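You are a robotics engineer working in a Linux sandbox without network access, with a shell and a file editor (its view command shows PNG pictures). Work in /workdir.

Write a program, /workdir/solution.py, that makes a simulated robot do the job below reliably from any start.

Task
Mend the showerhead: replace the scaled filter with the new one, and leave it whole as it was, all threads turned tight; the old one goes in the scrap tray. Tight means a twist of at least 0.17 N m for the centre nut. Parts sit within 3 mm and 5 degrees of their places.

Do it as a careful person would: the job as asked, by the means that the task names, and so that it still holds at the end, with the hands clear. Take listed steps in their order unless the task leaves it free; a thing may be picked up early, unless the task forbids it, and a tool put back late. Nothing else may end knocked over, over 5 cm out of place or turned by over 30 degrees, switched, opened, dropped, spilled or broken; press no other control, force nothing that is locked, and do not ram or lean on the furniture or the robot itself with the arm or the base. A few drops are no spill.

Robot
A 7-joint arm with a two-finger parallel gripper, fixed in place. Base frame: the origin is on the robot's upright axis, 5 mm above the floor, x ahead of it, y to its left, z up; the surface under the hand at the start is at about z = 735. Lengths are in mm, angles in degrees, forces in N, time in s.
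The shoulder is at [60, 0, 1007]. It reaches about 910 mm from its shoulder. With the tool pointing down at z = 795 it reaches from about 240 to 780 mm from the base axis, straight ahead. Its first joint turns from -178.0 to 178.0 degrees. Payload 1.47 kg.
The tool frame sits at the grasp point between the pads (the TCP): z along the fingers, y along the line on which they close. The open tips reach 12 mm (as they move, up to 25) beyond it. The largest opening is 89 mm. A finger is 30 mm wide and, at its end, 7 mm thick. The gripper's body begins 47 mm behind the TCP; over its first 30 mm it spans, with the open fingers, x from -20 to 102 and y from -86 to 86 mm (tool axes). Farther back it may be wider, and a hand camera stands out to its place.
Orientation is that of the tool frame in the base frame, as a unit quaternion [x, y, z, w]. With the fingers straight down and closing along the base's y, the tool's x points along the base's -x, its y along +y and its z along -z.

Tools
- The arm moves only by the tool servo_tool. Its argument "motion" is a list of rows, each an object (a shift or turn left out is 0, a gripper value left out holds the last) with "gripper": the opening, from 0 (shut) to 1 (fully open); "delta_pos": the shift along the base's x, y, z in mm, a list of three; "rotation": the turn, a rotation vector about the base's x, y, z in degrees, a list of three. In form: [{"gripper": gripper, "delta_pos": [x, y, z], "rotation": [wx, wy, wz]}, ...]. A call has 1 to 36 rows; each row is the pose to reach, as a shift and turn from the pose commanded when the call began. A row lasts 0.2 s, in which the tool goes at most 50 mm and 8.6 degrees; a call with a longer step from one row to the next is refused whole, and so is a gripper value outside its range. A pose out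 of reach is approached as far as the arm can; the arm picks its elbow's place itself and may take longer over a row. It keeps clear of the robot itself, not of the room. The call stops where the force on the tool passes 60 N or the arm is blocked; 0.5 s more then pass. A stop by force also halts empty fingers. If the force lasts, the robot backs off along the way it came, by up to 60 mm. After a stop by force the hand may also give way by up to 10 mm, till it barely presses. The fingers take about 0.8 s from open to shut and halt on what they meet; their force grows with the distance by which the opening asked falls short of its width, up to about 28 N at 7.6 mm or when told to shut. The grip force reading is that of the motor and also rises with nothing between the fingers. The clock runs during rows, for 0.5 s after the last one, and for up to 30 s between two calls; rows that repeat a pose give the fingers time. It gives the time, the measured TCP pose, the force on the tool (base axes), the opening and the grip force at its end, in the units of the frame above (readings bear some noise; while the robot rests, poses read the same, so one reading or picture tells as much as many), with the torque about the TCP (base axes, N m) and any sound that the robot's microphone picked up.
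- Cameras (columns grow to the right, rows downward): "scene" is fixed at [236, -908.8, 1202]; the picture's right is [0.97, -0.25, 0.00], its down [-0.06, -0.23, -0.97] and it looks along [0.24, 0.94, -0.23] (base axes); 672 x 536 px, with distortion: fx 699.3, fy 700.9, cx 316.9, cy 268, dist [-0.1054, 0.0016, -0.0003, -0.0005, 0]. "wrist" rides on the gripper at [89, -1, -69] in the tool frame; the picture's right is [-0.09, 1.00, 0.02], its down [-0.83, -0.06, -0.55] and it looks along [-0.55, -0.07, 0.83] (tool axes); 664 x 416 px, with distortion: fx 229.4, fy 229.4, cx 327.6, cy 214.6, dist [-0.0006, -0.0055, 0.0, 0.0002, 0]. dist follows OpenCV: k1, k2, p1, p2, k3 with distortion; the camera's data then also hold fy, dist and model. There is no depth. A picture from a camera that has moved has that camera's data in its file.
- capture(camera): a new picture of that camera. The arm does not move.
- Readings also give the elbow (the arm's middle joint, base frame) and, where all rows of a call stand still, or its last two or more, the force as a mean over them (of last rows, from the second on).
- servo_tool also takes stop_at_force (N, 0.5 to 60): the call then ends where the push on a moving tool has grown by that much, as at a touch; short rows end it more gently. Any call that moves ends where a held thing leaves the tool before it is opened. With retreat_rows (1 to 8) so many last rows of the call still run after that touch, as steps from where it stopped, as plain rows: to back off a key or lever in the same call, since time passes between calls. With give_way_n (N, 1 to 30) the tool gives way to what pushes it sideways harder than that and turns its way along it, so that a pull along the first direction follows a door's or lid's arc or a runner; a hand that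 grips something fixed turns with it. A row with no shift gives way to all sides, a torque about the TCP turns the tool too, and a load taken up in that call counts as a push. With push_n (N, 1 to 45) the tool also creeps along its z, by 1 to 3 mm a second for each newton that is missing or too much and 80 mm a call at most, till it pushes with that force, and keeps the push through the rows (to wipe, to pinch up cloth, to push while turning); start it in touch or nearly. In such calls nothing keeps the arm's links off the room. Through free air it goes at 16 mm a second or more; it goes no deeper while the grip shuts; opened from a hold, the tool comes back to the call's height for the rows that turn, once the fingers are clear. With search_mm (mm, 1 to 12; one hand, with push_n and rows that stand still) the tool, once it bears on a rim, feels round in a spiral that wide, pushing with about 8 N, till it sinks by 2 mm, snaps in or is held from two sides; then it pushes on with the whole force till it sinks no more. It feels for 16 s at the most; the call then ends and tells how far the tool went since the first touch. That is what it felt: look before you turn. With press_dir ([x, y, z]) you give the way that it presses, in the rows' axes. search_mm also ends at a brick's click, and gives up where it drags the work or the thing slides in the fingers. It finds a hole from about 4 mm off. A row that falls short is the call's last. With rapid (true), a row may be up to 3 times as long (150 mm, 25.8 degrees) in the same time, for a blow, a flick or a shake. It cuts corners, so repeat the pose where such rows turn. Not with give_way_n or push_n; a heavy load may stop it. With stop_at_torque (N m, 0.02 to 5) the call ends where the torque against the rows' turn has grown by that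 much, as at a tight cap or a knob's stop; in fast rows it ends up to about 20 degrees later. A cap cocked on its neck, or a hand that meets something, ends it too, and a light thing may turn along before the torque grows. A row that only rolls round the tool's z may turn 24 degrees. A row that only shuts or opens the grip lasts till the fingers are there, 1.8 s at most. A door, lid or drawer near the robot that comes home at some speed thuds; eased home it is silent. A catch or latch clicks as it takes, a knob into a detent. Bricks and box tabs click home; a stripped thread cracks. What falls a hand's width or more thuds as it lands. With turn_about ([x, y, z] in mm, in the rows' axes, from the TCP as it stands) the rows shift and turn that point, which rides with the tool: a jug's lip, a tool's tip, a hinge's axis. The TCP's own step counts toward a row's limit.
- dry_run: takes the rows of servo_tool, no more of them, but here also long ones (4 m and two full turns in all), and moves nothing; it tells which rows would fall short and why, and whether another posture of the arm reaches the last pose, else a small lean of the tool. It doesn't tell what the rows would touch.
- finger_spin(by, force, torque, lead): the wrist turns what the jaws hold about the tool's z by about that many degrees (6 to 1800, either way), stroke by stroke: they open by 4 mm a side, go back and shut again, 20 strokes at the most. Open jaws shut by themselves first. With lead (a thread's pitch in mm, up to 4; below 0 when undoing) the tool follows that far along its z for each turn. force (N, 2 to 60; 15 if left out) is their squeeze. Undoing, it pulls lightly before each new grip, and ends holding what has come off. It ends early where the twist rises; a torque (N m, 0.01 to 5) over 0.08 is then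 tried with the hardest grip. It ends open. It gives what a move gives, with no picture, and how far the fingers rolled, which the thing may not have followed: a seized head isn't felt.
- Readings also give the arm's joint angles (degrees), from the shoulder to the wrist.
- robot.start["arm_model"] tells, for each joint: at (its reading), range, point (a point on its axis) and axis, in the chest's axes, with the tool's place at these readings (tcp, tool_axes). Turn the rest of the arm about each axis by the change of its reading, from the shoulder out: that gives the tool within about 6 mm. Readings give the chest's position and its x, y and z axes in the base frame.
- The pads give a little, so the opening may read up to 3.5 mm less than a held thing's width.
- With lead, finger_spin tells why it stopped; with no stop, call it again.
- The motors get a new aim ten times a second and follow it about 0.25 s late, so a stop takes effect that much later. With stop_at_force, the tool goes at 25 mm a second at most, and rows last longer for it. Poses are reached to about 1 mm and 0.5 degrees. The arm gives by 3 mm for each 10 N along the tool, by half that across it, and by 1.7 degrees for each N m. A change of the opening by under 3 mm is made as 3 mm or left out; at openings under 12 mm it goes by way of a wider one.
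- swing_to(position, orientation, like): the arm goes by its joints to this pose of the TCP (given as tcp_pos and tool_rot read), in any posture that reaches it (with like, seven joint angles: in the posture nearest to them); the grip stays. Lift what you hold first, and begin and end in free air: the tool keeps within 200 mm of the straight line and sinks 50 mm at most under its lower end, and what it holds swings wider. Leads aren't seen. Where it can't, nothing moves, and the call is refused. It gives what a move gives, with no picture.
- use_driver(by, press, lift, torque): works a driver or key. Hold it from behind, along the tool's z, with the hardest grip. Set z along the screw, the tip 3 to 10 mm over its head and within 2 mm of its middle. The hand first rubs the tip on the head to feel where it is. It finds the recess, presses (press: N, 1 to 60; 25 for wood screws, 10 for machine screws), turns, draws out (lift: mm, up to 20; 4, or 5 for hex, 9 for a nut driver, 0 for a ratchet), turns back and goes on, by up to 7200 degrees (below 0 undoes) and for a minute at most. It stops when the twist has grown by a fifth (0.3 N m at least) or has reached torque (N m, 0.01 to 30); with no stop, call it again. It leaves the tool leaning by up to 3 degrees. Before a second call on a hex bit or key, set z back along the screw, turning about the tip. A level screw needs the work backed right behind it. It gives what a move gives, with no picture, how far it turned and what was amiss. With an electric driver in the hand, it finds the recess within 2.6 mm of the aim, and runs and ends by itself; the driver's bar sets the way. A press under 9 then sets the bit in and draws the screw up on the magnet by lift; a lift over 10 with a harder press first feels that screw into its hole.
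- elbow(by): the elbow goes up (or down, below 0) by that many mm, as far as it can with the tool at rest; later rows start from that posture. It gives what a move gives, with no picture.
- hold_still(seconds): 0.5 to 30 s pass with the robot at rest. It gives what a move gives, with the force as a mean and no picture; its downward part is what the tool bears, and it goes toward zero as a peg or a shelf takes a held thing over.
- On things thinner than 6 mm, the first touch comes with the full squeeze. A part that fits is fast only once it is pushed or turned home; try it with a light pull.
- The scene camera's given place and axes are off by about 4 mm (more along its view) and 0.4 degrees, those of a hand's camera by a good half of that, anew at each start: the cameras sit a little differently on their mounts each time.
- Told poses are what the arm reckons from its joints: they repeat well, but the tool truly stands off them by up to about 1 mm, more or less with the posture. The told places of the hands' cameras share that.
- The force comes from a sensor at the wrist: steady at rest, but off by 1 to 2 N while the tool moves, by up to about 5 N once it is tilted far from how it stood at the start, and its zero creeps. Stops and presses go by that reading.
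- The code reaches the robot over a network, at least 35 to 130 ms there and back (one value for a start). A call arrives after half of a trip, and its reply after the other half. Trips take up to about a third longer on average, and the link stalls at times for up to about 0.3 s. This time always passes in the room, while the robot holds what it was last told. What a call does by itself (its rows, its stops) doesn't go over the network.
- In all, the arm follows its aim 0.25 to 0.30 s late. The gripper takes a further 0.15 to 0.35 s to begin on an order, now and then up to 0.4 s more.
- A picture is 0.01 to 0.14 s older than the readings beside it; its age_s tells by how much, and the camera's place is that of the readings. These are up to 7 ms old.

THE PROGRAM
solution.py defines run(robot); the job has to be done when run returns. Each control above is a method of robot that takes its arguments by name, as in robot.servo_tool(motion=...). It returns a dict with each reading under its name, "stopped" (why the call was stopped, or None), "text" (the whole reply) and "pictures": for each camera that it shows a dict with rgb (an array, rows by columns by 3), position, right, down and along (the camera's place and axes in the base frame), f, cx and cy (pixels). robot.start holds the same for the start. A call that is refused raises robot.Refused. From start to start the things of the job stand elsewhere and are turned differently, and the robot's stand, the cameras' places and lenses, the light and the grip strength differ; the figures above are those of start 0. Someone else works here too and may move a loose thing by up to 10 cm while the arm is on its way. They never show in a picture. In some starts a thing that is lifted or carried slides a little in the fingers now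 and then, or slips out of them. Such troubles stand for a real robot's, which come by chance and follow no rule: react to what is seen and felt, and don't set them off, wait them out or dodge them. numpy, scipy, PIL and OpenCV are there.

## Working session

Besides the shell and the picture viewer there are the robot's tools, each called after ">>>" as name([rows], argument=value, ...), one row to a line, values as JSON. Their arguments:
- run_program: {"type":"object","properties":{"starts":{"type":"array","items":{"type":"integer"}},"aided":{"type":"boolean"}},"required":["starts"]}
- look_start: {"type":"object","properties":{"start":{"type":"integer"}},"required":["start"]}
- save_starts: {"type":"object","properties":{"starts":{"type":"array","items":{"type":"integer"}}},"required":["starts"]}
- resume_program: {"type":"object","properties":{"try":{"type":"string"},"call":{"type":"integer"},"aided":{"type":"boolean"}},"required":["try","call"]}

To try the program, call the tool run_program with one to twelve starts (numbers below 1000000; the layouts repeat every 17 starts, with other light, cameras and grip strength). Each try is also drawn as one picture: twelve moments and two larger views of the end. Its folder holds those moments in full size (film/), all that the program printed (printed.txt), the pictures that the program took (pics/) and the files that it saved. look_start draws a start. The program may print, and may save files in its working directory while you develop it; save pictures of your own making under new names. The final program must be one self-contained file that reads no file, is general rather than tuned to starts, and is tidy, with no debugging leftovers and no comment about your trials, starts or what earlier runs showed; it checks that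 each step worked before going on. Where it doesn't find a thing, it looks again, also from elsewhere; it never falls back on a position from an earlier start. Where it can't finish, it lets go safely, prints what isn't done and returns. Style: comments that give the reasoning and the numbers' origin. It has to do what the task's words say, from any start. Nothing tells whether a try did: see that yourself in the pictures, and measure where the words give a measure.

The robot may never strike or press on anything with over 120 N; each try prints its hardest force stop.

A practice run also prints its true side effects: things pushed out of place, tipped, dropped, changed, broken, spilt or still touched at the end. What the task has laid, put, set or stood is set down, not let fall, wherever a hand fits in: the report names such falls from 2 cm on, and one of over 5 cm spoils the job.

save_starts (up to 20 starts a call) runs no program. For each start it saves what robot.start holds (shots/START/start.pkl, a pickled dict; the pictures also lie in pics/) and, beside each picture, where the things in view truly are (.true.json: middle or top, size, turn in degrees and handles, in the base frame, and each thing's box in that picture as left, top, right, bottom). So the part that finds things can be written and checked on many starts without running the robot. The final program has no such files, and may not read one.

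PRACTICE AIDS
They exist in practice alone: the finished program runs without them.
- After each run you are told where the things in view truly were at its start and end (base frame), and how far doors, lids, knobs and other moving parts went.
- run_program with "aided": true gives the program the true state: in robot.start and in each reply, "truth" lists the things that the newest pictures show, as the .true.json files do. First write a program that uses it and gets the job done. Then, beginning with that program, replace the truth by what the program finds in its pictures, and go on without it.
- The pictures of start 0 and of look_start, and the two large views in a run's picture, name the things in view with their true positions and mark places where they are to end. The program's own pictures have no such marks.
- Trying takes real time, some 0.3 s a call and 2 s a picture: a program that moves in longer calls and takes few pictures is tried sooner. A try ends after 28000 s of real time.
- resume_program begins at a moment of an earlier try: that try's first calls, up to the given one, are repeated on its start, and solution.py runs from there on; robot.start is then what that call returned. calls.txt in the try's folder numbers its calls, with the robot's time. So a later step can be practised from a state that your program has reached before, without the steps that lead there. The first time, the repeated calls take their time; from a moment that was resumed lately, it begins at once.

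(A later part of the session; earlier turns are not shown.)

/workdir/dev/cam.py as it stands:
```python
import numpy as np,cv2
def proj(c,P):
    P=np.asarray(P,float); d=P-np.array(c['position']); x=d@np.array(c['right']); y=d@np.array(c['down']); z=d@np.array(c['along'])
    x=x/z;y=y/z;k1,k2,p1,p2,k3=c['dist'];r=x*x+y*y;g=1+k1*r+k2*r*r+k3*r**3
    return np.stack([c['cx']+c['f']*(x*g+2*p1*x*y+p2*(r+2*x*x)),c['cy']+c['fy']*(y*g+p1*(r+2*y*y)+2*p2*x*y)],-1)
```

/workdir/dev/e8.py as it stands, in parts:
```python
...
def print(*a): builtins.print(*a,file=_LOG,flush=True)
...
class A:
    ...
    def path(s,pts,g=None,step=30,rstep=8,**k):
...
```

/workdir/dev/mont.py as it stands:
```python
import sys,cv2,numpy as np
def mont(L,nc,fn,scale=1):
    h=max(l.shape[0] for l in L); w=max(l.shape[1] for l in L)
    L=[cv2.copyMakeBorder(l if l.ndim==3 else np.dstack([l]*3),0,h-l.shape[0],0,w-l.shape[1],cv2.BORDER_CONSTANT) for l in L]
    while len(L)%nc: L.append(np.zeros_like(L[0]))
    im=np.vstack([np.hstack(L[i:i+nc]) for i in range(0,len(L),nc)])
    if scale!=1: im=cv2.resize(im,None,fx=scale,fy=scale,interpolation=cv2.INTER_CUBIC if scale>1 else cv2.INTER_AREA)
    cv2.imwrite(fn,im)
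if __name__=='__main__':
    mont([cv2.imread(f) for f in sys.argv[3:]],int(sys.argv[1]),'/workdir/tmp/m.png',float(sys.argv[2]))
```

>>> run_program(starts=[2,3,4,6,7,8], aided=true)

```text
start 2: the program ran to its end; ended at 337 s after 266 calls; force stops 0; side effects: sh nut is still touched; picture: runs/011_start2/film.png
truly, at the start (base frame, mm): filter middle [478.0, 154.0, 759.0], turned 61.0 degrees; spray face middle [599.0, 147.0, 808.0], turned -98.0 degrees; centre nut middle [599.0, 147.0, 829.0], turned -166.0 degrees; scrap top [711.0, -109.0, 749.0], turned -109.0 degrees; shower gel bottle middle [424.0, -30.0, 838.0], turned -124.0 degrees; scrap tray middle [711.0, -109.0, 757.0], turned -109.0 degrees
truly, at the end (base frame, mm): spray face middle [599.0, 147.0, 808.0], turned -98.0 degrees; centre nut middle [599.0, 147.0, 833.0], turned -67.0 degrees; scaled filter middle [711.0, -108.0, 763.0], turned -92.0 degrees; scrap top [711.0, -110.0, 749.0], turned -109.0 degrees; toilet roll middle [656.0, 309.0, 794.0], turned 157.0 degrees; shower gel bottle middle [424.0, -30.0, 838.0], turned -124.0 degrees; scrap tray middle [711.0, -110.0, 757.0], turned -109.0 degrees; leaflet middle [930.0, 169.0, 887.0], turned -91.0 degrees

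start 3: the program ran to its end; ended at 337 s after 276 calls; force stops 0; side effects: sh nut is still touched; picture: runs/011_start3/film.png
truly, at the start (base frame, mm): filter middle [489.0, 339.0, 750.0], turned -103.0 degrees; spray face middle [579.0, 278.0, 798.0], turned -97.0 degrees; centre nut middle [579.0, 278.0, 819.0], turned 171.0 degrees; scrap top [684.0, 15.0, 741.0], turned -102.0 degrees; shower gel bottle middle [444.0, 2.0, 830.0], turned 110.0 degrees; brown bottle middle [441.0, 138.0, 798.0], turned 140.0 degrees; scrap tray middle [684.0, 15.0, 750.0], turned -102.0 degrees; toilet roll middle [322.0, 232.0, 786.0], turned 165.0 degrees
truly, at the end (base frame, mm): filter middle [578.0, 278.0, 786.0], turned -68.0 degrees; spreader disc middle [579.0, 279.0, 803.0], turned -97.0 degrees; spray face middle [379.0, 358.0, 751.0], turned -25.0 degrees; centre nut middle [579.0, 278.0, 824.0], turned 83.0 degrees; scaled filter middle [684.0, 15.0, 754.0], turned -94.0 degrees; scrap top [685.0, 15.0, 741.0], turned -102.0 degrees; brown bottle middle [441.0, 138.0, 798.0], turned 140.0 degrees; toilet roll middle [321.0, 232.0, 786.0], turned 165.0 degrees; scrap tray middle [685.0, 15.0, 750.0], turned -102.0 degrees; shower gel bottle middle [444.0, 2.0, 830.0], turned 110.0 degrees; leaflet middle [863.0, 114.0, 863.0], turned -100.0 degrees

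start 4: the program ran to its end; ended at 333 s after 260 calls; force stops 0; side effects: sh nut is still touched; picture: runs/011_start4/film.png
truly, at the start (base frame, mm): filter middle [631.0, 300.0, 755.0], turned 66.0 degrees; spray face middle [526.0, 32.0, 805.0], turned -90.0 degrees; centre nut middle [526.0, 32.0, 828.0], turned -45.0 degrees; scrap top [648.0, -238.0, 745.0], turned -80.0 degrees; tumbler middle [489.0, -456.0, 787.0], turned -11.0 degrees; scrap tray middle [648.0, -238.0, 753.0], turned -80.0 degrees
truly, at the end (base frame, mm): spray face middle [526.0, 32.0, 805.0], turned -91.0 degrees; centre nut middle [526.0, 32.0, 832.0], turned -123.0 degrees; scaled filter middle [649.0, -237.0, 759.0], turned -86.0 degrees; scrap top [648.0, -238.0, 745.0], turned -80.0 degrees; brown bottle middle [449.0, 160.0, 802.0], turned -80.0 degrees; scrap tray middle [648.0, -238.0, 753.0], turned -80.0 degrees; leaflet middle [850.0, 34.0, 876.0], turned -91.0 degrees

start 6: the program ran to its end; ended at 132 s after 85 calls; force stops 0; side effects: none; picture: runs/011_start6/film.png
truly, at the start (base frame, mm): filter middle [687.0, -298.0, 748.0], turned 24.0 degrees; spray face middle [508.0, -358.0, 798.0], turned -139.0 degrees; centre nut middle [508.0, -358.0, 821.0], turned 175.0 degrees; scrap top [407.0, -648.0, 739.0], turned -134.0 degrees; toilet roll middle [315.0, -308.0, 784.0], turned 64.0 degrees; cream cleaner middle [441.0, -180.0, 842.0], turned 66.0 degrees
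truly, at the end (base frame, mm): filter middle [687.0, -298.0, 748.0], turned 24.0 degrees; spray face middle [508.0, -358.0, 798.0], turned -139.0 degrees; centre nut middle [508.0, -358.0, 821.0], turned 175.0 degrees; scrap top [407.0, -648.0, 739.0], turned -134.0 degrees; cream cleaner middle [441.0, -180.0, 842.0], turned 66.0 degrees; toilet roll middle [315.0, -308.0, 784.0], turned 64.0 degrees; leaflet middle [806.0, -532.0, 874.0], turned -143.0 degrees

start 7: the program ran to its end; ended at 322 s after 266 calls; force stops 0; side effects: sh nut is still touched; picture: runs/011_start7/film.png
truly, at the start (base frame, mm): filter middle [476.0, 479.0, 752.0], turned -162.0 degrees; spray face middle [581.0, 363.0, 799.0], turned -82.0 degrees; centre nut middle [581.0, 363.0, 821.0], turned -116.0 degrees; scrap top [739.0, 118.0, 743.0], turned -70.0 degrees; toilet roll middle [665.0, -155.0, 788.0], turned 35.0 degrees; shower gel bottle middle [480.0, 145.0, 832.0], turned -123.0 degrees
truly, at the end (base frame, mm): spray face middle [581.0, 363.0, 799.0], turned -83.0 degrees; centre nut middle [578.0, 364.0, 828.0], turned -9.0 degrees; scaled filter middle [739.0, 118.0, 756.0], turned -77.0 degrees; scrap top [739.0, 118.0, 743.0], turned -70.0 degrees; shower gel bottle middle [480.0, 145.0, 832.0], turned -123.0 degrees; leaflet middle [787.0, 519.0, 877.0], turned -97.0 degrees; scrap tray middle [739.0, 118.0, 751.0], turned -70.0 degrees

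start 8: the program ran to its end; ended at 334 s after 260 calls; force stops 0; side effects: sh nut is still touched; picture: runs/011_start8/film.png
truly, at the start (base frame, mm): filter middle [490.0, 219.0, 748.0], turned 131.0 degrees; spray face middle [593.0, 90.0, 797.0], turned -93.0 degrees; centre nut middle [593.0, 90.0, 819.0], turned -169.0 degrees; scrap top [705.0, -170.0, 739.0], turned -107.0 degrees; scrap tray middle [705.0, -170.0, 747.0], turned -107.0 degrees
truly, at the end (base frame, mm): spray face middle [593.0, 91.0, 797.0], turned -93.0 degrees; centre nut middle [593.0, 90.0, 823.0], turned 114.0 degrees; scaled filter middle [706.0, -170.0, 752.0], turned -87.0 degrees; scrap top [705.0, -170.0, 739.0], turned -107.0 degrees; spray bottle middle [683.0, 260.0, 870.0], turned 103.0 degrees; scrap tray middle [705.0, -170.0, 747.0], turned -107.0 degrees; leaflet middle [943.0, 144.0, 869.0], turned -89.0 degrees
```

```bash
cd /workdir; for d in runs/011*; do echo $d; cut -c1-300 $d/log.txt | grep -vE '^(fine|\[\()' | tr '\n' ';' ; echo; done
```

```text
runs/011_start2
[-29.7, 1.1, 0.8, 79.4, 0.0, 99.4, 151.2] [-28.1, -1.0, -0.8, 81.8, -0.1, 99.1, 0.3] [-28.1, -0.9, -0.8, 81.8, -0.1, 99.1, 0.4] [453.9, -217.3, 1185.3] sition: [0.0, 0.1, 1007.1];chest axes: [[1.0, 0.0, 0.0], [0.0, 1.0, 0.0], [0.0, 0.0, 1.0]];[4.3, 10.9, 13.4, 67.4, -2.4, 102.1, 2.0] [4.3, 10.8, 13.4, 67.4, -2.5, 102.0, 2.0];range -80.0 90.0;touch 25.200000000000045;undone 1700.0;filter [-39. -12.] [0. 0.];spreader disc [ 7. 15.] [1. 0.];spray face [-27.   1.] [0. 0.];centre nut [ 7. 21.] [0. 0.];pull [0.2, 2.6, 0.2] 337.4;
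runs/011_start3
[-40.0, -11.3, 24.3, 91.6, 4.7, 98.7, 164.5] [-27.7, -0.8, 16.5, 81.7, 0.0, 99.2, -0.4] [-27.7, -0.9, 16.5, 81.7, 0.0, 99.2, -0.2] [501.4, -86.0, 1184.7] ition: [-0.0, 0.0, 1007.1];chest axes: [[1.0, 0.0, 0.0], [0.0, 1.0, 0.0], [0.0, 0.0, 1.0]];[-1.2, 12.3, 36.8, 67.7, -7.8, 102.2, 5.0] [-1.3, 12.6, 36.8, 67.4, -7.7, 102.4, 5.0];range -80.0 90.0;touch 24.700000000000045;undone 1870.0;filter [-39. -13.] [-1.  0.];spreader disc [-5.  4.] [0. 1.];MOVED spray face [606.0, 375.0, 751.0] [682.0, 388.0, 751.0] 0 tcp [606.2, 374.9, 819.4] t 292.6;EXTRA 294.9 [670.5, 385.4, 819.3] 88.8 ['out of reach, approached as far as the arm can: row 3 (row 3: the arm is stretched; short by 12.0 mm and 0.0 degrees)'];EXTRA 302.6 [668.8, 384.2, 847.7] 53.5 ['out of reach, approached as far as the arm can: row 4 (row 4: the arm is stretched; short by 26.0 mm and 0.0 degrees)'];SLIP over spray face [ 4.5 -0.3 -3.4] tilt 61 [579.0, 293.0, 843.0] tcp [568.4, 283.8, 859.0] o 53.3 t 304.6;SLIP above spray face [-0.2 -0.5 -0.1] tilt 62 [578.0, 293.0, 843.0] tcp [567.9, 283.6, 858.9] o 53.3 t 305.5;SLIP fine spray face [  0.7   1.1 -15. ] tilt 90 [582.0, 276.0, 846.0] tcp [570.9, 267.6, 847.1] o 52.8 t 308.9;SLIP seated spray face [-0.7  0.2 -7.8] tilt 91 [582.0, 276.0, 851.0] tcp [571.5, 268.3, 844.3] o 52.3 t 310.2;spray face [ 1. 77.] [ 3. -2.];centre nut [ 5. 19.] [0. 0.];pull [1.0, 0.3, -1.8] 337.2;
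runs/011_start4
[-39.9, -8.6, 5.9, 90.0, 0.9, 98.5, 146.2] [-32.5, -0.7, -0.5, 81.5, -0.2, 99.2, 0.3] [-32.5, -0.8, -0.5, 81.6, -0.2, 99.2, 0.4] [437.2, -246.0, 1185.1] sition: [0.1, 0.1, 1007.1];chest axes: [[1.0, 0.0, 0.0], [0.0, 1.0, 0.0], [0.0, 0.0, 1.0]];[0.6, 10.2, 4.2, 68.1, -0.9, 101.5, 0.6] [0.5, 10.3, 4.2, 67.8, -0.6, 101.8, 0.5];range -80.0 90.0;touch 24.600000000000023;undone 1530.0;MOVED spray face [630.0, 93.0, 755.0] [624.0, 145.0, 755.0] 0 tcp [557.1, 148.4, 810.2] t 201.8;filter [-42. -14.] [1. 0.];spreader disc [-14.  -5.] [0. 1.];spray face [-29.   0.] [0. 0.];SLIP seated centre nut [ 0.3  1.  -2.2] tilt 0 [527.0, 32.0, 834.0] tcp [526.3, 31.5, 852.7] o 24.8 t 329.2;centre nut [ 6. 21.] [1. 0.];pull [-1.1, -2.4, -2.9] 332.9;
runs/011_start6
[-69.5, -17.4, 0.0, 98.5, 0.0, 98.9, 110.5] [-59.4, -0.5, -10.0, 81.1, -0.1, 99.5, 0.1] [-59.5, -0.6, -10.0, 81.2, -0.1, 99.5, 0.2] [217.4, -422.0, 1185.7] ition: [-0.0, 0.1, 1007.1];chest axes: [[1.0, 0.0, 0.0], [0.0, 1.0, 0.0], [0.0, 0.0, 1.0]];FLY ulder); short by 19.0 mm and 2.0 degrees);joints allow a turn about the tool's z of: [200.0, -150.0];chest position: [-0.0, 0.1, 1007.1];chest axes: [[1.0, 0.0, 0.0], [0.0, 1.0, 0.0], [0.0, 0.0, 1.0]];FLY ulder); short by 20.0 mm and 2.0 degrees);joints allow a turn about the tool's z of: [200.0, -150.0];chest position: [-0.0, 0.1, 1007.1];chest axes: [[1.0, 0.0, 0.0], [0.0, 1.0, 0.0], [0.0, 0.0, 1.0]];FLY oulder); short by 5.0 mm and 1.0 degrees);joints allow a turn about the tool's z of: [190.0, -160.0];chest position: [-0.0, 0.1, 1007.1];chest axes: [[1.0, 0.0, 0.0], [0.0, 1.0, 0.0], [0.0, 0.0, 1.0]];[-175.8, -44.4, 91.6, 47.3, 62.5, 111.5, -16.2] [-175.8, -44.4, 91.5, 47.3, 62.5, 111.5, -16.2];range -80.0 90.0;EXTRA 36.6 [601.1, -281.5, 1161.0] 88.8 ['out of reach,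 approached as far as the arm can: row 2 (row 2: joint 1 at its end (1 is at the shoulder); short by 23.0 mm and 1.0 degrees)'];EXTRA 46.3 [590.7, -293.4, 1024.6] 88.8 ['out of reach, approached as far as the arm can: row 21 (row 21: joint 1 at its end (1 is at the shoulder); short by 3.0 mm and 6.0 degrees)'];touch 96.20000000000005;undone 1360.0;SLIP off centre nut [-1.7  0.7 10.3] tilt 0 [508.0, -358.0, 821.0] tcp [602.8, -277.4, 939.2] o 0.0 t 126.3;LOST {'name': 'centre nut', 'centre': [508.0, -358.0, 821.0], 'size': [25.0, 25.0, 15.0], 'yaw': 175.0, 'tilt': 0, 'foot_top_z': [813.0, 828.0]};
runs/011_start7
[-47.9, -8.5, 28.0, 88.9, 4.1, 98.5, 160.4] [-36.7, -0.8, 20.5, 81.5, 0.1, 99.2, -0.5] [-36.7, -0.8, 20.5, 81.6, 0.1, 99.2, -0.4] [492.8, -124.4, 1184.8] ition: [-0.2, 0.1, 1006.9];chest axes: [[1.0, 0.0, 0.0], [0.0, 1.0, 0.0], [0.0, 0.0, 1.0]];[-2.0, 14.0, 46.9, 67.3, -10.3, 102.8, 6.9] [-2.0, 14.1, 46.9, 67.3, -10.3, 102.8, 6.9];range -80.0 90.0;touch 24.600000000000023;undone 1700.0;filter [-39. -13.] [1. 0.];spreader disc [-13.  -4.] [0. 0.];spray face [-23.   3.] [0. 0.];SLIP seated centre nut [-4.8 -0.6  0.7] tilt 0 [582.0, 360.0, 827.0] tcp [580.4, 363.7, 847.8] o 24.0 t 318.2;centre nut [ 7. 21.] [ 1. -3.];pull [0.0, -0.1, 0.2] 321.6;
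runs/011_start8
[-39.1, -12.8, 11.0, 94.1, 2.5, 98.5, 152.0] [-28.5, -0.8, 2.9, 81.6, -0.1, 99.2, 0.0] [-28.6, -0.9, 3.0, 81.6, -0.1, 99.2, 0.1] [465.7, -194.5, 1185.2] sition: [0.1, 0.1, 1007.2];chest axes: [[1.0, 0.0, 0.0], [0.0, 1.0, 0.0], [0.0, 0.0, 1.0]];[2.7, 10.5, 8.3, 67.6, -1.4, 101.9, 0.8] [2.7, 10.6, 8.3, 67.6, -1.4, 102.0, 0.9];range -80.0 90.0;touch 24.899999999999977;undone 1530.0;filter [-40. -13.] [1. 0.];spreader disc [-13.  -5.] [0. 0.];spray face [-28.   0.] [1. 1.];centre nut [ 5. 20.] [0. 0.];pull [1.5, -0.4, -1.9] 333.8;
```

```bash
cd /workdir
cat > dev/data.py <<'E'
import glob,pickle,cv2,numpy as np,sys
sys.path.insert(0,'/workdir/dev')
from mont import mont
from cam import proj
def load(d,tags=None):
    S=pickle.load(open(d+'/shots.pkl','rb')); F=sorted(glob.glob(d+'/pics/*.png'),key=lambda f:(int(f.split('/')[-1].split('_')[0]),f))
    assert len(F)>=len(S),(len(F),len(S))
    out=[]
    for s,f in zip(S,F):
        s['file']=f
        if tags is None or s['tag'].startswith(tags):
            s['pic']['rgb']=cv2.imread(f)[...,::-1].copy(); out.append(s)
    return out
def runs(*pats): return [d for p in pats for d in sorted(glob.glob('/workdir/runs/'+p+'*'),key=lambda d:(d.split('_start')[0],int(d.split('_start')[1])))]
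E
python3 - <<'E'
import sys; sys.path.insert(0,'/workdir/dev')
from data import *
L=[]
for d in ('runs/010_start1','runs/011_start3','runs/011_start4'):
    S=[s for s in load('/workdir/'+d,('survey','cal')) if s['cam']=='wrist']; t=S[-1]['truth']; F=t['spray face']; T=t['filter']['foot_top_z'][0]; y=np.radians(F['yaw']); print(F['size'],F['foot_top_z'][1]-T)
    for z in (12,45,55):
        u,v=np.meshgrid(np.arange(-70,220,.5),np.arange(-65,65,.5))
        P=np.dstack([F['centre'][0]+u*np.cos(y)-v*np.sin(y),F['centre'][1]+u*np.sin(y)+v*np.cos(y),u*0+T+z])
        ims=[]
        for s in S[:14]:
            q=proj(s['pic'],P).astype(np.float32); ims.append(cv2.remap(s['pic']['rgb'],q[...,0],q[...,1],cv2.INTER_LINEAR))
        im=np.clip(np.median(ims,0)[...,::-1]*1.4,0,255).astype(np.uint8).copy()
        for k in range(-50,220,50): cv2.line(im,(2*(k+70),0),(2*(k+70),260),(0,255,0),1)
        for k in (-50,0,50): cv2.line(im,(0,2*(k+65)),(580,2*(k+65)),(0,255,0),1)
        L.append(im)
mont(L,3,'/workdir/tmp/m.png',.9)
E
```

```text
[58.0, 58.0, 29.0] 79.0
[54.0, 54.0, 27.0] 75.0
[57.0, 57.0, 29.0] 79.0
```

View /workdir/tmp/m.png

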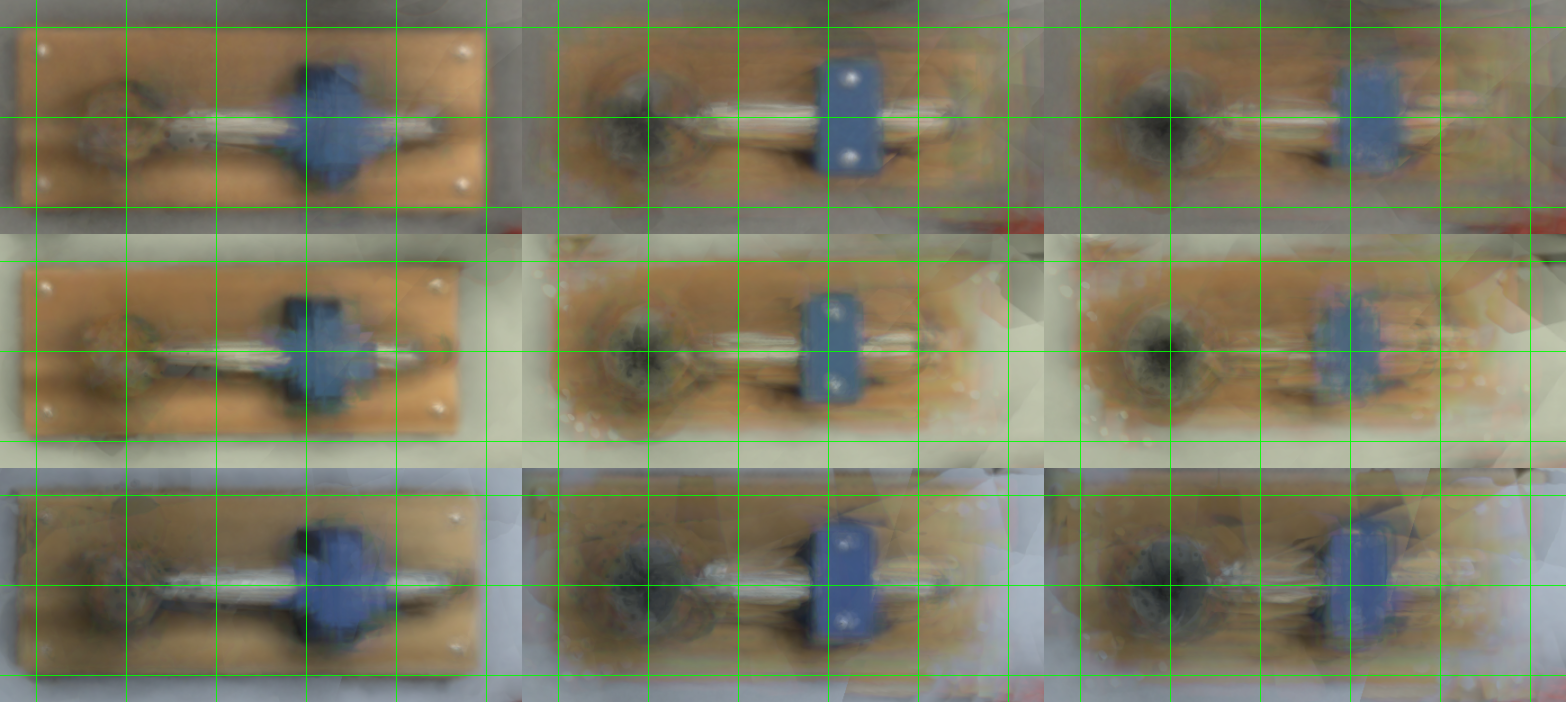

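```bash
cd /workdir
cat > src/a_base.py <<'E'
"""Replace the scaled filter of a showerhead that is clamped face up on a board.

The head is a stack on a threaded stud: filter, spreader disc, spray face and
centre nut. The program maps the table from above, calibrates the wrist camera
on the head, takes the stack apart onto free table, lays the scaled filter in
the scrap tray, rebuilds the stack with the new filter and tightens the nut.

Lengths are in mm, angles in degrees, forces in N and twists in N m.
A pose is [x, y, z, heading, lean]. The heading is the direction in which the
wrist camera stands out; the lean tips the fingers that way about their closing line.
"""
from dataclasses import dataclass, field

import cv2
import numpy as np
from scipy import ndimage
from scipy.optimize import least_squares
from scipy.spatial.transform import Rotation

SHOULDER = np.array([60.0, 0.0, 1007.0])
UP = np.array([0.0, 0.0, 1.0])
WIDEST = 89.0
# From arm_model: the wrist joint lies 247 behind the TCP and 76 off the tool's axis;
# upper arm and forearm are 298 and 351 long, joint to joint.
WRIST_BACK, WRIST_ASIDE, UPPER_ARM, FOREARM = 247.0, 76.0, 298.0, 351.0
# The last joint reads (bearing - heading) and ends at 175; the rest is left for the elbow's drift.
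ROLL_LIMIT = 140.0


class Trouble(Exception):
    """A step has failed and its retries are used up."""


# ---------------------------------------------------------------- geometry

def unit(angle):
    return np.array([np.cos(np.radians(angle)), np.sin(np.radians(angle))])


def direction(vector):
    return np.degrees(np.arctan2(vector[1], vector[0]))


def bearing(point):
    return direction(np.asarray(point)[:2] - SHOULDER[:2])


def distance(a, b=SHOULDER):
    """Distance in plan, by default from the shoulder."""
    return float(np.hypot(a[0] - b[0], a[1] - b[1]))


def wrapped(angle):
    return (angle + 180) % 360 - 180


def attitude(pose):
    return Rotation.from_euler("ZYX", [pose[3], -pose[4], 180], degrees=True)


def raised(pose, by):
    return np.asarray(pose, float) + [0, 0, by, 0, 0]


def pose_holding(in_tool, point, heading, lean=0.0):
    """The pose that brings the tool-frame point in_tool to point."""
    pose = np.array([*point, heading, lean], float)
    pose[:3] -= attitude(pose).apply(in_tool)
    return pose


def tip_reach(opening):
    """How far the tips stand beyond the TCP: they swing on 55 mm links, from 12 (open) to 25."""
    return np.sqrt(55.0 ** 2 - (opening / 2 - 9.0) ** 2) - 30.0


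def wrist_point(pose):
    axis = attitude(pose).apply(UP)
    flange = pose[:3] - WRIST_BACK * axis
    outward = flange - SHOULDER
    outward -= axis * (outward @ axis)
    return flange - WRIST_ASIDE * outward / np.linalg.norm(outward)


def reachable(pose, spare=10.0):
    """Whether the arm gets there short of full stretch and of the last joint's end."""
    stretch = np.linalg.norm(wrist_point(pose) - SHOULDER)
    return (200 < stretch < UPPER_ARM + FOREARM - spare
            and abs(pose[3] - bearing(pose)) <= ROLL_LIMIT + 10)


# ---------------------------------------------------------------- pictures

class View:
    """A picture with its camera. The mount is a correction to the camera's told place."""

    def __init__(self, picture, reading, mount=np.zeros(6)):
        self.picture = picture
        # Logarithms turn the unknown exposure and colour cast into mere offsets.
        self.log = np.log(np.asarray(picture["rgb"], np.float32) + 8)
        self.tcp = np.array(reading["tcp_pos"], float)
        self.tool = Rotation.from_quat(reading["tool_rot"])
        self.opening = reading["opening"]
        self.remount(mount)

    def remount(self, mount):
        """Shift (mm) and turn (degrees) the camera, in its own axes."""
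        told = np.array([self.picture[key] for key in ("right", "down", "along")], float)
        self.eye = np.asarray(self.picture["position"], float) + mount[:3] @ told
        self.axes = Rotation.from_rotvec(mount[3:], degrees=True).as_matrix() @ told

    def project(self, points):
        """Pixels of base-frame points; points outside the lens's field land far off the picture."""
        picture = self.picture
        local = (np.asarray(points) - self.eye) @ self.axes.T
        depth = np.maximum(local[..., 2], 1e-3)
        x, y = local[..., 0] / depth, local[..., 1] / depth
        r2 = x * x + y * y
        k1, k2, p1, p2, k3 = picture.get("dist", np.zeros(5))
        gain = 1 + r2 * (k1 + r2 * (k2 + r2 * k3))
        column = picture["cx"] + picture["f"] * (x * gain + 2 * p1 * x * y + p2 * (r2 + 2 * x * x))
        row = picture["cy"] + picture.get("fy", picture["f"]) * (y * gain + 2 * p2 * x * y + p1 * (r2 + 2 * y * y))
        # Beyond the picture's corners the distortion polynomial folds back.
        corner = np.hypot(*self.log.shape[:2]) / 2 / picture["f"]
        return np.where((r2 < (1.15 * corner) ** 2)[..., None], np.stack([column, row], -1), -1e4)

    def sample(self, points, image=None):
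        """The image's values at a 2-D array of base-frame points; NaN outside the picture."""
        return self.read(self.project(points), image)

    def read(self, pixels, image=None):
        return cv2.remap(self.log if image is None else image, pixels.astype(np.float32), None,
                         cv2.INTER_LINEAR, borderValue=(np.nan,) * 4)

    def hand_mask(self):
        """The pixels that the fingers and the gripper's body may cover."""
        inner, tip = self.opening / 2, tip_reach(self.opening)
        boxes = [((-38, 38), (-90, 90), (-70, -38))]
        for side in (-1, 1):
            boxes.append(((-21, 21), (side * (inner - 6), side * (inner + 20)), (-40, tip + 5)))
            boxes.append(((-21, 21), (side * (inner - 6), side * (inner + 50)), (-50, tip - 30)))
        mask = np.zeros(self.log.shape[:2], np.uint8)
        for box in boxes:
            points = np.stack(np.meshgrid(*[np.linspace(*span, 7) for span in box]), -1).reshape(-1, 3)
            pixels = self.project(self.tcp + self.tool.apply(points))
            pixels = pixels[pixels[:, 0] > -1e3]
            if len(pixels):
                # The hand comes in from the picture's lower edge.
                pixels = np.vstack([pixels, pixels + [0, 400]]).astype(np.int32)
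                cv2.fillConvexPoly(mask, cv2.convexHull(pixels), 1)
        return mask > 0


def plane(centre, half, cell, z):
    """A level square grid of points round centre, indexed [x, y]."""
    steps = np.arange(-half, half + cell / 2, cell)
    x, y = np.meshgrid(centre[0] + steps, centre[1] + steps, indexing="ij")
    return np.dstack([x, y, np.full_like(x, z)])


# ---------------------------------------------------------------- moving

class Arm:
    """Moves to absolute poses by keeping track of the pose that was last commanded."""

    def __init__(self, robot):
        self.robot = robot
        self.reading = robot.start
        self.mount = np.zeros(6)
        # Joints 1, 3 and 5 share the bearing, so the last joint tells on which turn the heading is.
        self.pose = np.array([0, 0, 0, bearing(self.tcp) - self.reading["joint angles"][6], 0.0])
        self.take_measured_pose()

    @property
    def tcp(self):
        return np.array(self.reading["tcp_pos"], float)

    @property
    def tool(self):
        return Rotation.from_quat(self.reading["tool_rot"])

    @property
    def opening(self):
        return self.reading["opening"]

    def take_measured_pose(self):
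        self.turn = self.tool
        x_axis = self.turn.apply([1, 0, 0])
        heading = self.pose[3] + wrapped(direction(x_axis) - self.pose[3])
        self.pose = np.array([*self.tcp, heading, np.degrees(np.arcsin(x_axis[2]))])

    def go(self, *poses, grip=None, step=30.0, turn=8.0, **options):
        """Go through the poses in straight lines, by step and turn a row. Tells whether it got through."""
        rows, last = [], self.pose
        for pose in np.array(poses, float):
            change = pose - last
            count = int(max(np.linalg.norm(change[:3]) / step, np.hypot(*change[3:]) / turn) - 1e-6) + 1
            rows.extend(np.linspace(last, pose, count + 1)[1:])
            last = pose
        while rows:
            count = min(36, len(rows))
            while np.hypot(*(rows[count - 1] - self.pose)[3:]) > 175:     # a rotation vector ends at 180
                count -= 1
            if not self._send(np.array(rows[:count]), grip, options):
                return False
            rows = rows[count:]
        return True

    def _send(self, rows, grip, options):
        motion = [{"delta_pos": (row[:3] - self.pose[:3]).tolist(),
                   "rotation": (attitude(row) * self.turn.inv()).as_rotvec(degrees=True).tolist()} for row in rows]
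        if grip is not None:
            for row in motion:
                row["gripper"] = float(np.clip(grip / WIDEST, 0, 1))
        self.reading = self.robot.servo_tool(motion=motion, **options)
        stopped, text = self.reading["stopped"], self.reading["text"]
        if stopped and "on the row's line" in text:
            line = np.vstack([np.linspace(a, b, 100) for a, b in zip([self.pose, *rows], rows)])
            self.pose = line[np.argmin(np.linalg.norm(line[:, :3] - self.tcp, axis=1))]
        elif stopped or "out of reach" in text or np.linalg.norm(rows[-1, :3] - self.tcp) > 12:
            self.take_measured_pose()
            return False
        else:
            self.pose = rows[-1]
        self.turn = attitude(self.pose)
        return not stopped

    def grip(self, opening):
        self.go(self.pose, grip=opening)

    def feel(self, pose, force=4.0, step=1.5):
        """Creep toward the pose. Tells whether something was touched on the way."""
        return not self.go(pose, step=step, stop_at_force=force)

    def look(self):
        """A wrist picture, taken at rest: pictures are older than the readings beside them."""
        self.reading = self.robot.hold_still(seconds=0.5)
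        return View(self.robot.capture(camera="wrist")["pictures"]["wrist"], self.reading, self.mount)

    def look_from_scene(self):
        return View(self.robot.capture(camera="scene")["pictures"]["scene"], self.reading)

    def circle_to(self, pose, **options):
        """Go to the pose on an arc round the shoulder, which keeps the last joint in its range."""
        ends = [[distance(p), bearing(p), *p[2:]] for p in (self.pose, pose)]
        count = int(abs(ends[1][1] - ends[0][1]) / 10) + 2
        arc = [[*(SHOULDER[:2] + q[0] * unit(q[1])), *q[2:]] for q in np.linspace(*ends, count)[1:]]
        return self.go(*arc, **options)

    def lift_elbow(self):
        """Bring the elbow back over the line from shoulder to wrist, where it is clear of the table's things."""
        if abs(self.reading["joint angles"][2]) > 12:
            self.reading = self.robot.elbow(by=300)


E
cat > dev/hook.py <<'E'

# ---------------- dev hook
import pickle as _pk, builtins as _b
_LOG=open('log.txt','w')
def log(*a): _b.print(*a,file=_LOG,flush=True)
np.set_printoptions(precision=2,suppress=True,linewidth=200)
class Spy:
    def __init__(s,r):
        s.r=r; s.start=r.start; s.Refused=r.Refused; s.truth={}; s.last=r.start; s.pics=[]; s.tag='start'; s.upd(r.start)
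        for c in ('scene','wrist'): s.keep(r.start,c)
    def upd(s,r):
        for t in r.get('truth',[]) or []: s.truth[t['name']]=t
    def keep(s,r,c):
        import sys
        p=dict(r['pictures'][c]); p['rgb']=None; f=sys._getframe(); st=[]
        while f: st.append(f.f_code.co_name); f=f.f_back
        s.pics.append(dict(tag=s.tag,stack=st[3:-5],cam=c,pic=p,truth=dict(s.truth),state={k:v for k,v in s.last.items() if k not in('pictures','truth')}))
    def save(s): _pk.dump(s.pics,open('shots.pkl','wb'))
    def __getattr__(s,n):
        def f(**k):
            r=getattr(s.r,n)(**k); s.upd(r)
            if 'tcp_pos' in r:
                s.last=r
                ex=[l for l in r['text'].split('\n') if l.split(':')[0] not in('t','tcp_pos','tool_rot','contact_force','torque','opening','gripper_force','joint angles','elbow','chest position','chest axes','mean force',"joints allow a turn about the tool's z of",'stops so far') and 'as was asked' not in l and 'amount asked' not in l]
                if ex: log('EXTRA',n,r['t'],r['tcp_pos'],r['opening'],ex)
            if n=='capture': s.keep(r,k['camera'])
            return r
        return f
E
cat > dev/e9.py <<'E'
def run(robot):
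    r=Spy(robot)
    try: go(r)
    finally: r.save()
def go(r):
    a=Arm(r); F=r.truth['spray face']; c=np.array(F['centre'][:2]); top=F['foot_top_z'][1]; az=bearing(c)
    def ring(rad,b,lean=30): return np.array([*(SHOULDER[:2]+rad*unit(b)),1185,b,lean])
    b=bearing(a.pose); a.go([*(SHOULDER[:2]+min(540,distance(a.pose))*unit(b)),1185,a.pose[3],0],grip=14)
    p=ring(380,b,0); p[3]=a.pose[3]; a.go(p); a.go(ring(340,b)); log(a.reading['joint angles']); a.lift_elbow(); log(a.reading['joint angles'])
    r.tag='survey'
    for b in np.arange(-66,67,22)*(1 if b<0 else -1): a.circle_to(ring(340,b)); a.look()
    if abs(az)>33: a.circle_to(ring(340,88*np.sign(az))); a.look()
    a.circle_to(ring(340,az+26)); log(a.reading['joint angles']); a.lift_elbow(); log(a.reading['joint angles'])
    for da in (26,14,2,-10,-22,-34): a.circle_to(ring(690,az+da)); a.look()
    log(a.reading['joint angles']); a.lift_elbow(); log(a.reading['joint angles'])
    a.look_from_scene()
    for n,t in r.truth.items():
        if n not in('leaflet','scrap') and t['foot_top_z'][1]>top+90 and distance(t['centre'],c)-t['size'][0]/2<135: return
    a.circle_to(ring(520,az,0)); a.go([*c,1060,az,0],grip=89); r.tag='cal'
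    for z,hh in ((top+125,(0,-120,120)),(top+55,(120,40,-40,-120))):
        for h in hh: a.go([*c,z,az+h,0]); a.look()
    log(a.reading['joint angles'])
E
cat src/a_base.py dev/hook.py dev/e9.py > solution.py
```

```text
(no output)
```

>>> run_program(starts=[0,5,6,9,11,12,13,14,15,16,33,26], aided=true)

```text
start 0: the program ran to its end; ended at 90 s after 69 calls; force stops 0; side effects: none; picture: runs/012_start0/film.png
truly, at the start (base frame, mm): filter middle [464.0, 285.0, 749.0], turned -76.0 degrees; spray face middle [568.0, 317.0, 800.0], turned -80.0 degrees; centre nut middle [568.0, 317.0, 822.0], turned 40.0 degrees; scrap top [733.0, 103.0, 739.0], turned -93.0 degrees; tumbler middle [531.0, -9.0, 781.0], turned 117.0 degrees; brown bottle middle [438.0, 124.0, 796.0], turned 144.0 degrees
truly, at the end (base frame, mm): filter middle [464.0, 285.0, 749.0], turned -76.0 degrees; spray face middle [568.0, 317.0, 800.0], turned -80.0 degrees; centre nut middle [568.0, 317.0, 822.0], turned 40.0 degrees; scrap top [733.0, 103.0, 739.0], turned -93.0 degrees; brown bottle middle [438.0, 124.0, 796.0], turned 144.0 degrees; leaflet middle [803.0, 439.0, 876.0], turned -83.0 degrees; scrap tray middle [733.0, 103.0, 747.0], turned -93.0 degrees; tumbler middle [531.0, -9.0, 781.0], turned 117.0 degrees

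start 5: the program ran to its end; ended at 100 s after 71 calls; force stops 0; side effects: none; picture: runs/012_start5/film.png
truly, at the start (base frame, mm): filter middle [491.0, 596.0, 761.0], turned 42.0 degrees; spray face middle [541.0, 388.0, 812.0], turned -75.0 degrees; centre nut middle [541.0, 388.0, 836.0], turned -94.0 degrees; scrap top [746.0, 150.0, 751.0], turned -80.0 degrees; shower gel bottle middle [371.0, 377.0, 839.0], turned 114.0 degrees
truly, at the end (base frame, mm): filter middle [491.0, 596.0, 761.0], turned 42.0 degrees; spray face middle [541.0, 388.0, 812.0], turned -75.0 degrees; centre nut middle [541.0, 388.0, 836.0], turned -94.0 degrees; scrap top [746.0, 150.0, 751.0], turned -80.0 degrees; shower gel bottle middle [371.0, 377.0, 839.0], turned 114.0 degrees; leaflet middle [792.0, 566.0, 873.0], turned -72.0 degrees; scrap tray middle [746.0, 150.0, 759.0], turned -80.0 degrees

start 6: the program ran to its end; ended at 99 s after 74 calls; force stops 0; side effects: none; picture: runs/012_start6/film.png
truly, at the start (base frame, mm): filter middle [687.0, -298.0, 748.0], turned 24.0 degrees; spray face middle [508.0, -358.0, 798.0], turned -139.0 degrees; centre nut middle [508.0, -358.0, 821.0], turned 175.0 degrees; scrap top [407.0, -648.0, 739.0], turned -134.0 degrees; spray bottle middle [306.0, -321.0, 870.0], turned 1.0 degrees; tumbler middle [190.0, -591.0, 781.0], turned 55.0 degrees
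truly, at the end (base frame, mm): filter middle [687.0, -298.0, 748.0], turned 24.0 degrees; spray face middle [508.0, -358.0, 798.0], turned -139.0 degrees; centre nut middle [508.0, -358.0, 821.0], turned 175.0 degrees; spray bottle middle [306.0, -321.0, 870.0], turned 1.0 degrees; scrap tray middle [407.0, -648.0, 747.0], turned -134.0 degrees; leaflet middle [806.0, -532.0, 874.0], turned -143.0 degrees; tumbler middle [190.0, -591.0, 781.0], turned 55.0 degrees

start 9: the program ran to its end; ended at 94 s after 71 calls; force stops 0; side effects: none; picture: runs/012_start9/film.png
truly, at the start (base frame, mm): filter middle [332.0, 577.0, 748.0], turned -81.0 degrees; spray face middle [472.0, 471.0, 798.0], turned -77.0 degrees; centre nut middle [472.0, 471.0, 822.0], turned -6.0 degrees; scrap top [670.0, 242.0, 738.0], turned -87.0 degrees; scrap tray middle [670.0, 242.0, 746.0], turned -87.0 degrees
truly, at the end (base frame, mm): filter middle [332.0, 577.0, 748.0], turned -81.0 degrees; spray face middle [472.0, 471.0, 798.0], turned -77.0 degrees; centre nut middle [472.0, 471.0, 822.0], turned -6.0 degrees; scrap top [670.0, 242.0, 738.0], turned -87.0 degrees; leaflet middle [792.0, 496.0, 868.0], turned -72.0 degrees; scrap tray middle [670.0, 242.0, 746.0], turned -87.0 degrees; emptied perforated bin middle [246.0, 762.0, 914.0], turned -85.0 degrees

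start 11: the program ran to its end; ended at 88 s after 68 calls; force stops 0; side effects: none; picture: runs/012_start11/film.png
truly, at the start (base frame, mm): filter middle [674.0, 330.0, 758.0], turned -172.0 degrees; spray face middle [632.0, 222.0, 807.0], turned -101.0 degrees; centre nut middle [632.0, 222.0, 829.0], turned 115.0 degrees; scrap top [709.0, -65.0, 749.0], turned -118.0 degrees; tumbler middle [480.0, 34.0, 791.0], turned -71.0 degrees
truly, at the end (base frame, mm): filter middle [674.0, 330.0, 758.0], turned -172.0 degrees; spray face middle [632.0, 222.0, 807.0], turned -101.0 degrees; centre nut middle [632.0, 222.0, 829.0], turned 115.0 degrees; tumbler middle [480.0, 34.0, 791.0], turned -71.0 degrees; leaflet middle [908.0, 297.0, 879.0], turned -115.0 degrees; scrap tray middle [709.0, -65.0, 757.0], turned -118.0 degrees

start 12: the program ran to its end; ended at 86 s after 72 calls; force stops 0; side effects: none; picture: runs/012_start12/film.png
truly, at the start (base frame, mm): filter middle [638.0, -349.0, 757.0], turned -148.0 degrees; spray face middle [389.0, -452.0, 806.0], turned -120.0 degrees; centre nut middle [389.0, -452.0, 827.0], turned -120.0 degrees; scrap top [527.0, -495.0, 748.0], turned -77.0 degrees; tumbler middle [228.0, -312.0, 790.0], turned -144.0 degrees; spray bottle middle [388.0, -256.0, 878.0], turned -68.0 degrees
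truly, at the end (base frame, mm): filter middle [638.0, -349.0, 757.0], turned -148.0 degrees; spray face middle [389.0, -452.0, 806.0], turned -120.0 degrees; centre nut middle [389.0, -452.0, 827.0], turned -120.0 degrees; scrap top [527.0, -495.0, 748.0], turned -77.0 degrees; scrap tray middle [527.0, -495.0, 756.0], turned -77.0 degrees; spray bottle middle [388.0, -256.0, 878.0], turned -68.0 degrees; tumbler middle [228.0, -312.0, 790.0], turned -144.0 degrees; leaflet middle [675.0, -623.0, 875.0], turned -123.0 degrees

start 13: the program ran to its end; ended at 85 s after 68 calls; force stops 0; side effects: none; picture: runs/012_start13/film.png
truly, at the start (base frame, mm): filter middle [587.0, 349.0, 750.0], turned -47.0 degrees; spray face middle [535.0, 221.0, 797.0], turned -75.0 degrees; centre nut middle [535.0, 221.0, 817.0], turned 32.0 degrees; scrap top [743.0, -14.0, 740.0], turned -76.0 degrees; toilet roll middle [473.0, -78.0, 786.0], turned 110.0 degrees; scrap tray middle [743.0, -14.0, 748.0], turned -76.0 degrees
truly, at the end (base frame, mm): filter middle [587.0, 349.0, 750.0], turned -47.0 degrees; spray face middle [535.0, 221.0, 797.0], turned -75.0 degrees; centre nut middle [535.0, 221.0, 817.0], turned 32.0 degrees; scrap top [743.0, -14.0, 740.0], turned -76.0 degrees; toilet roll middle [473.0, -78.0, 786.0], turned 110.0 degrees; scrap tray middle [743.0, -14.0, 748.0], turned -76.0 degrees; leaflet middle [920.0, 235.0, 871.0], turned -83.0 degrees

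start 14: the program ran to its end; ended at 88 s after 69 calls; force stops 0; side effects: none; picture: runs/012_start14/film.png
truly, at the start (base frame, mm): filter middle [459.0, 130.0, 748.0], turned -126.0 degrees; spray face middle [607.0, 270.0, 798.0], turned -99.0 degrees; centre nut middle [607.0, 270.0, 820.0], turned 10.0 degrees; scrap top [745.0, 273.0, 738.0], turned 160.0 degrees; tumbler middle [419.0, 346.0, 780.0], turned 9.0 degrees
truly, at the end (base frame, mm): filter middle [459.0, 130.0, 748.0], turned -126.0 degrees; spray face middle [607.0, 270.0, 798.0], turned -99.0 degrees; centre nut middle [607.0, 270.0, 820.0], turned 10.0 degrees; scrap top [745.0, 273.0, 738.0], turned 160.0 degrees; scrap tray middle [745.0, 273.0, 747.0], turned 160.0 degrees; tumbler middle [419.0, 346.0, 780.0], turned 9.0 degrees; tumbler middle [693.0, 55.0, 780.0], turned 146.0 degrees; leaflet middle [988.0, 203.0, 864.0], turned -94.0 degrees

start 15: the program ran to its end; ended at 56 s after 46 calls; force stops 0; side effects: none; picture: runs/012_start15/film.png
truly, at the start (base frame, mm): filter middle [558.0, 357.0, 754.0], turned 154.0 degrees; spray face middle [533.0, 244.0, 803.0], turned -91.0 degrees; centre nut middle [533.0, 244.0, 825.0], turned 120.0 degrees; scrap top [664.0, -25.0, 745.0], turned -87.0 degrees; junior shampoo bottle middle [387.0, 241.0, 843.0], turned 106.0 degrees; scrap tray middle [664.0, -25.0, 753.0], turned -87.0 degrees
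truly, at the end (base frame, mm): filter middle [558.0, 357.0, 754.0], turned 154.0 degrees; spray face middle [533.0, 244.0, 803.0], turned -91.0 degrees; centre nut middle [533.0, 244.0, 825.0], turned 120.0 degrees; scrap top [664.0, -25.0, 745.0], turned -87.0 degrees; scrap tray middle [664.0, -25.0, 753.0], turned -87.0 degrees

start 16: the program ran to its end; ended at 92 s after 72 calls; force stops 0; side effects: none; picture: runs/012_start16/film.png
truly, at the start (base frame, mm): filter middle [596.0, 446.0, 758.0], turned 101.0 degrees; spray face middle [507.0, 442.0, 805.0], turned -79.0 degrees; centre nut middle [507.0, 442.0, 825.0], turned -79.0 degrees; scrap top [667.0, 220.0, 749.0], turned -88.0 degrees; tumbler middle [421.0, 254.0, 791.0], turned 86.0 degrees
truly, at the end (base frame, mm): filter middle [596.0, 446.0, 758.0], turned 101.0 degrees; spray face middle [507.0, 442.0, 805.0], turned -79.0 degrees; centre nut middle [507.0, 442.0, 825.0], turned -79.0 degrees; scrap top [667.0, 220.0, 749.0], turned -88.0 degrees; tumbler middle [421.0, 254.0, 791.0], turned 86.0 degrees; leaflet middle [754.0, 561.0, 886.0], turned -91.0 degrees; scrap tray middle [667.0, 220.0, 757.0], turned -88.0 degrees

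start 33: the program ran to its end; ended at 59 s after 49 calls; force stops 0; side effects: none; picture: runs/012_start33/film.png
truly, at the start (base frame, mm): filter middle [596.0, 446.0, 758.0], turned 101.0 degrees; spray face middle [507.0, 442.0, 805.0], turned -79.0 degrees; centre nut middle [507.0, 442.0, 825.0], turned -79.0 degrees; scrap top [667.0, 220.0, 749.0], turned -88.0 degrees; perforated bin middle [340.0, 342.0, 925.0], turned 41.0 degrees
truly, at the end (base frame, mm): filter middle [596.0, 446.0, 758.0], turned 101.0 degrees; spray face middle [507.0, 442.0, 805.0], turned -79.0 degrees; centre nut middle [507.0, 442.0, 825.0], turned -79.0 degrees; scrap top [667.0, 220.0, 749.0], turned -88.0 degrees

start 26: the program ran to its end; ended at 94 s after 71 calls; force stops 0; side effects: none; picture: runs/012_start26/film.png
truly, at the start (base frame, mm): filter middle [332.0, 577.0, 748.0], turned -81.0 degrees; spray face middle [471.0, 471.0, 798.0], turned -77.0 degrees; centre nut middle [471.0, 471.0, 822.0], turned -6.0 degrees; scrap top [670.0, 242.0, 738.0], turned -86.0 degrees; scrap tray middle [670.0, 242.0, 746.0], turned -86.0 degrees
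truly, at the end (base frame, mm): filter middle [332.0, 577.0, 748.0], turned -81.0 degrees; spray face middle [471.0, 471.0, 798.0], turned -77.0 degrees; centre nut middle [471.0, 471.0, 822.0], turned -6.0 degrees; scrap top [670.0, 242.0, 738.0], turned -86.0 degrees; leaflet middle [792.0, 497.0, 868.0], turned -72.0 degrees; scrap tray middle [670.0, 242.0, 746.0], turned -86.0 degrees; emptied perforated bin middle [246.0, 762.0, 914.0], turned -85.0 degrees
```

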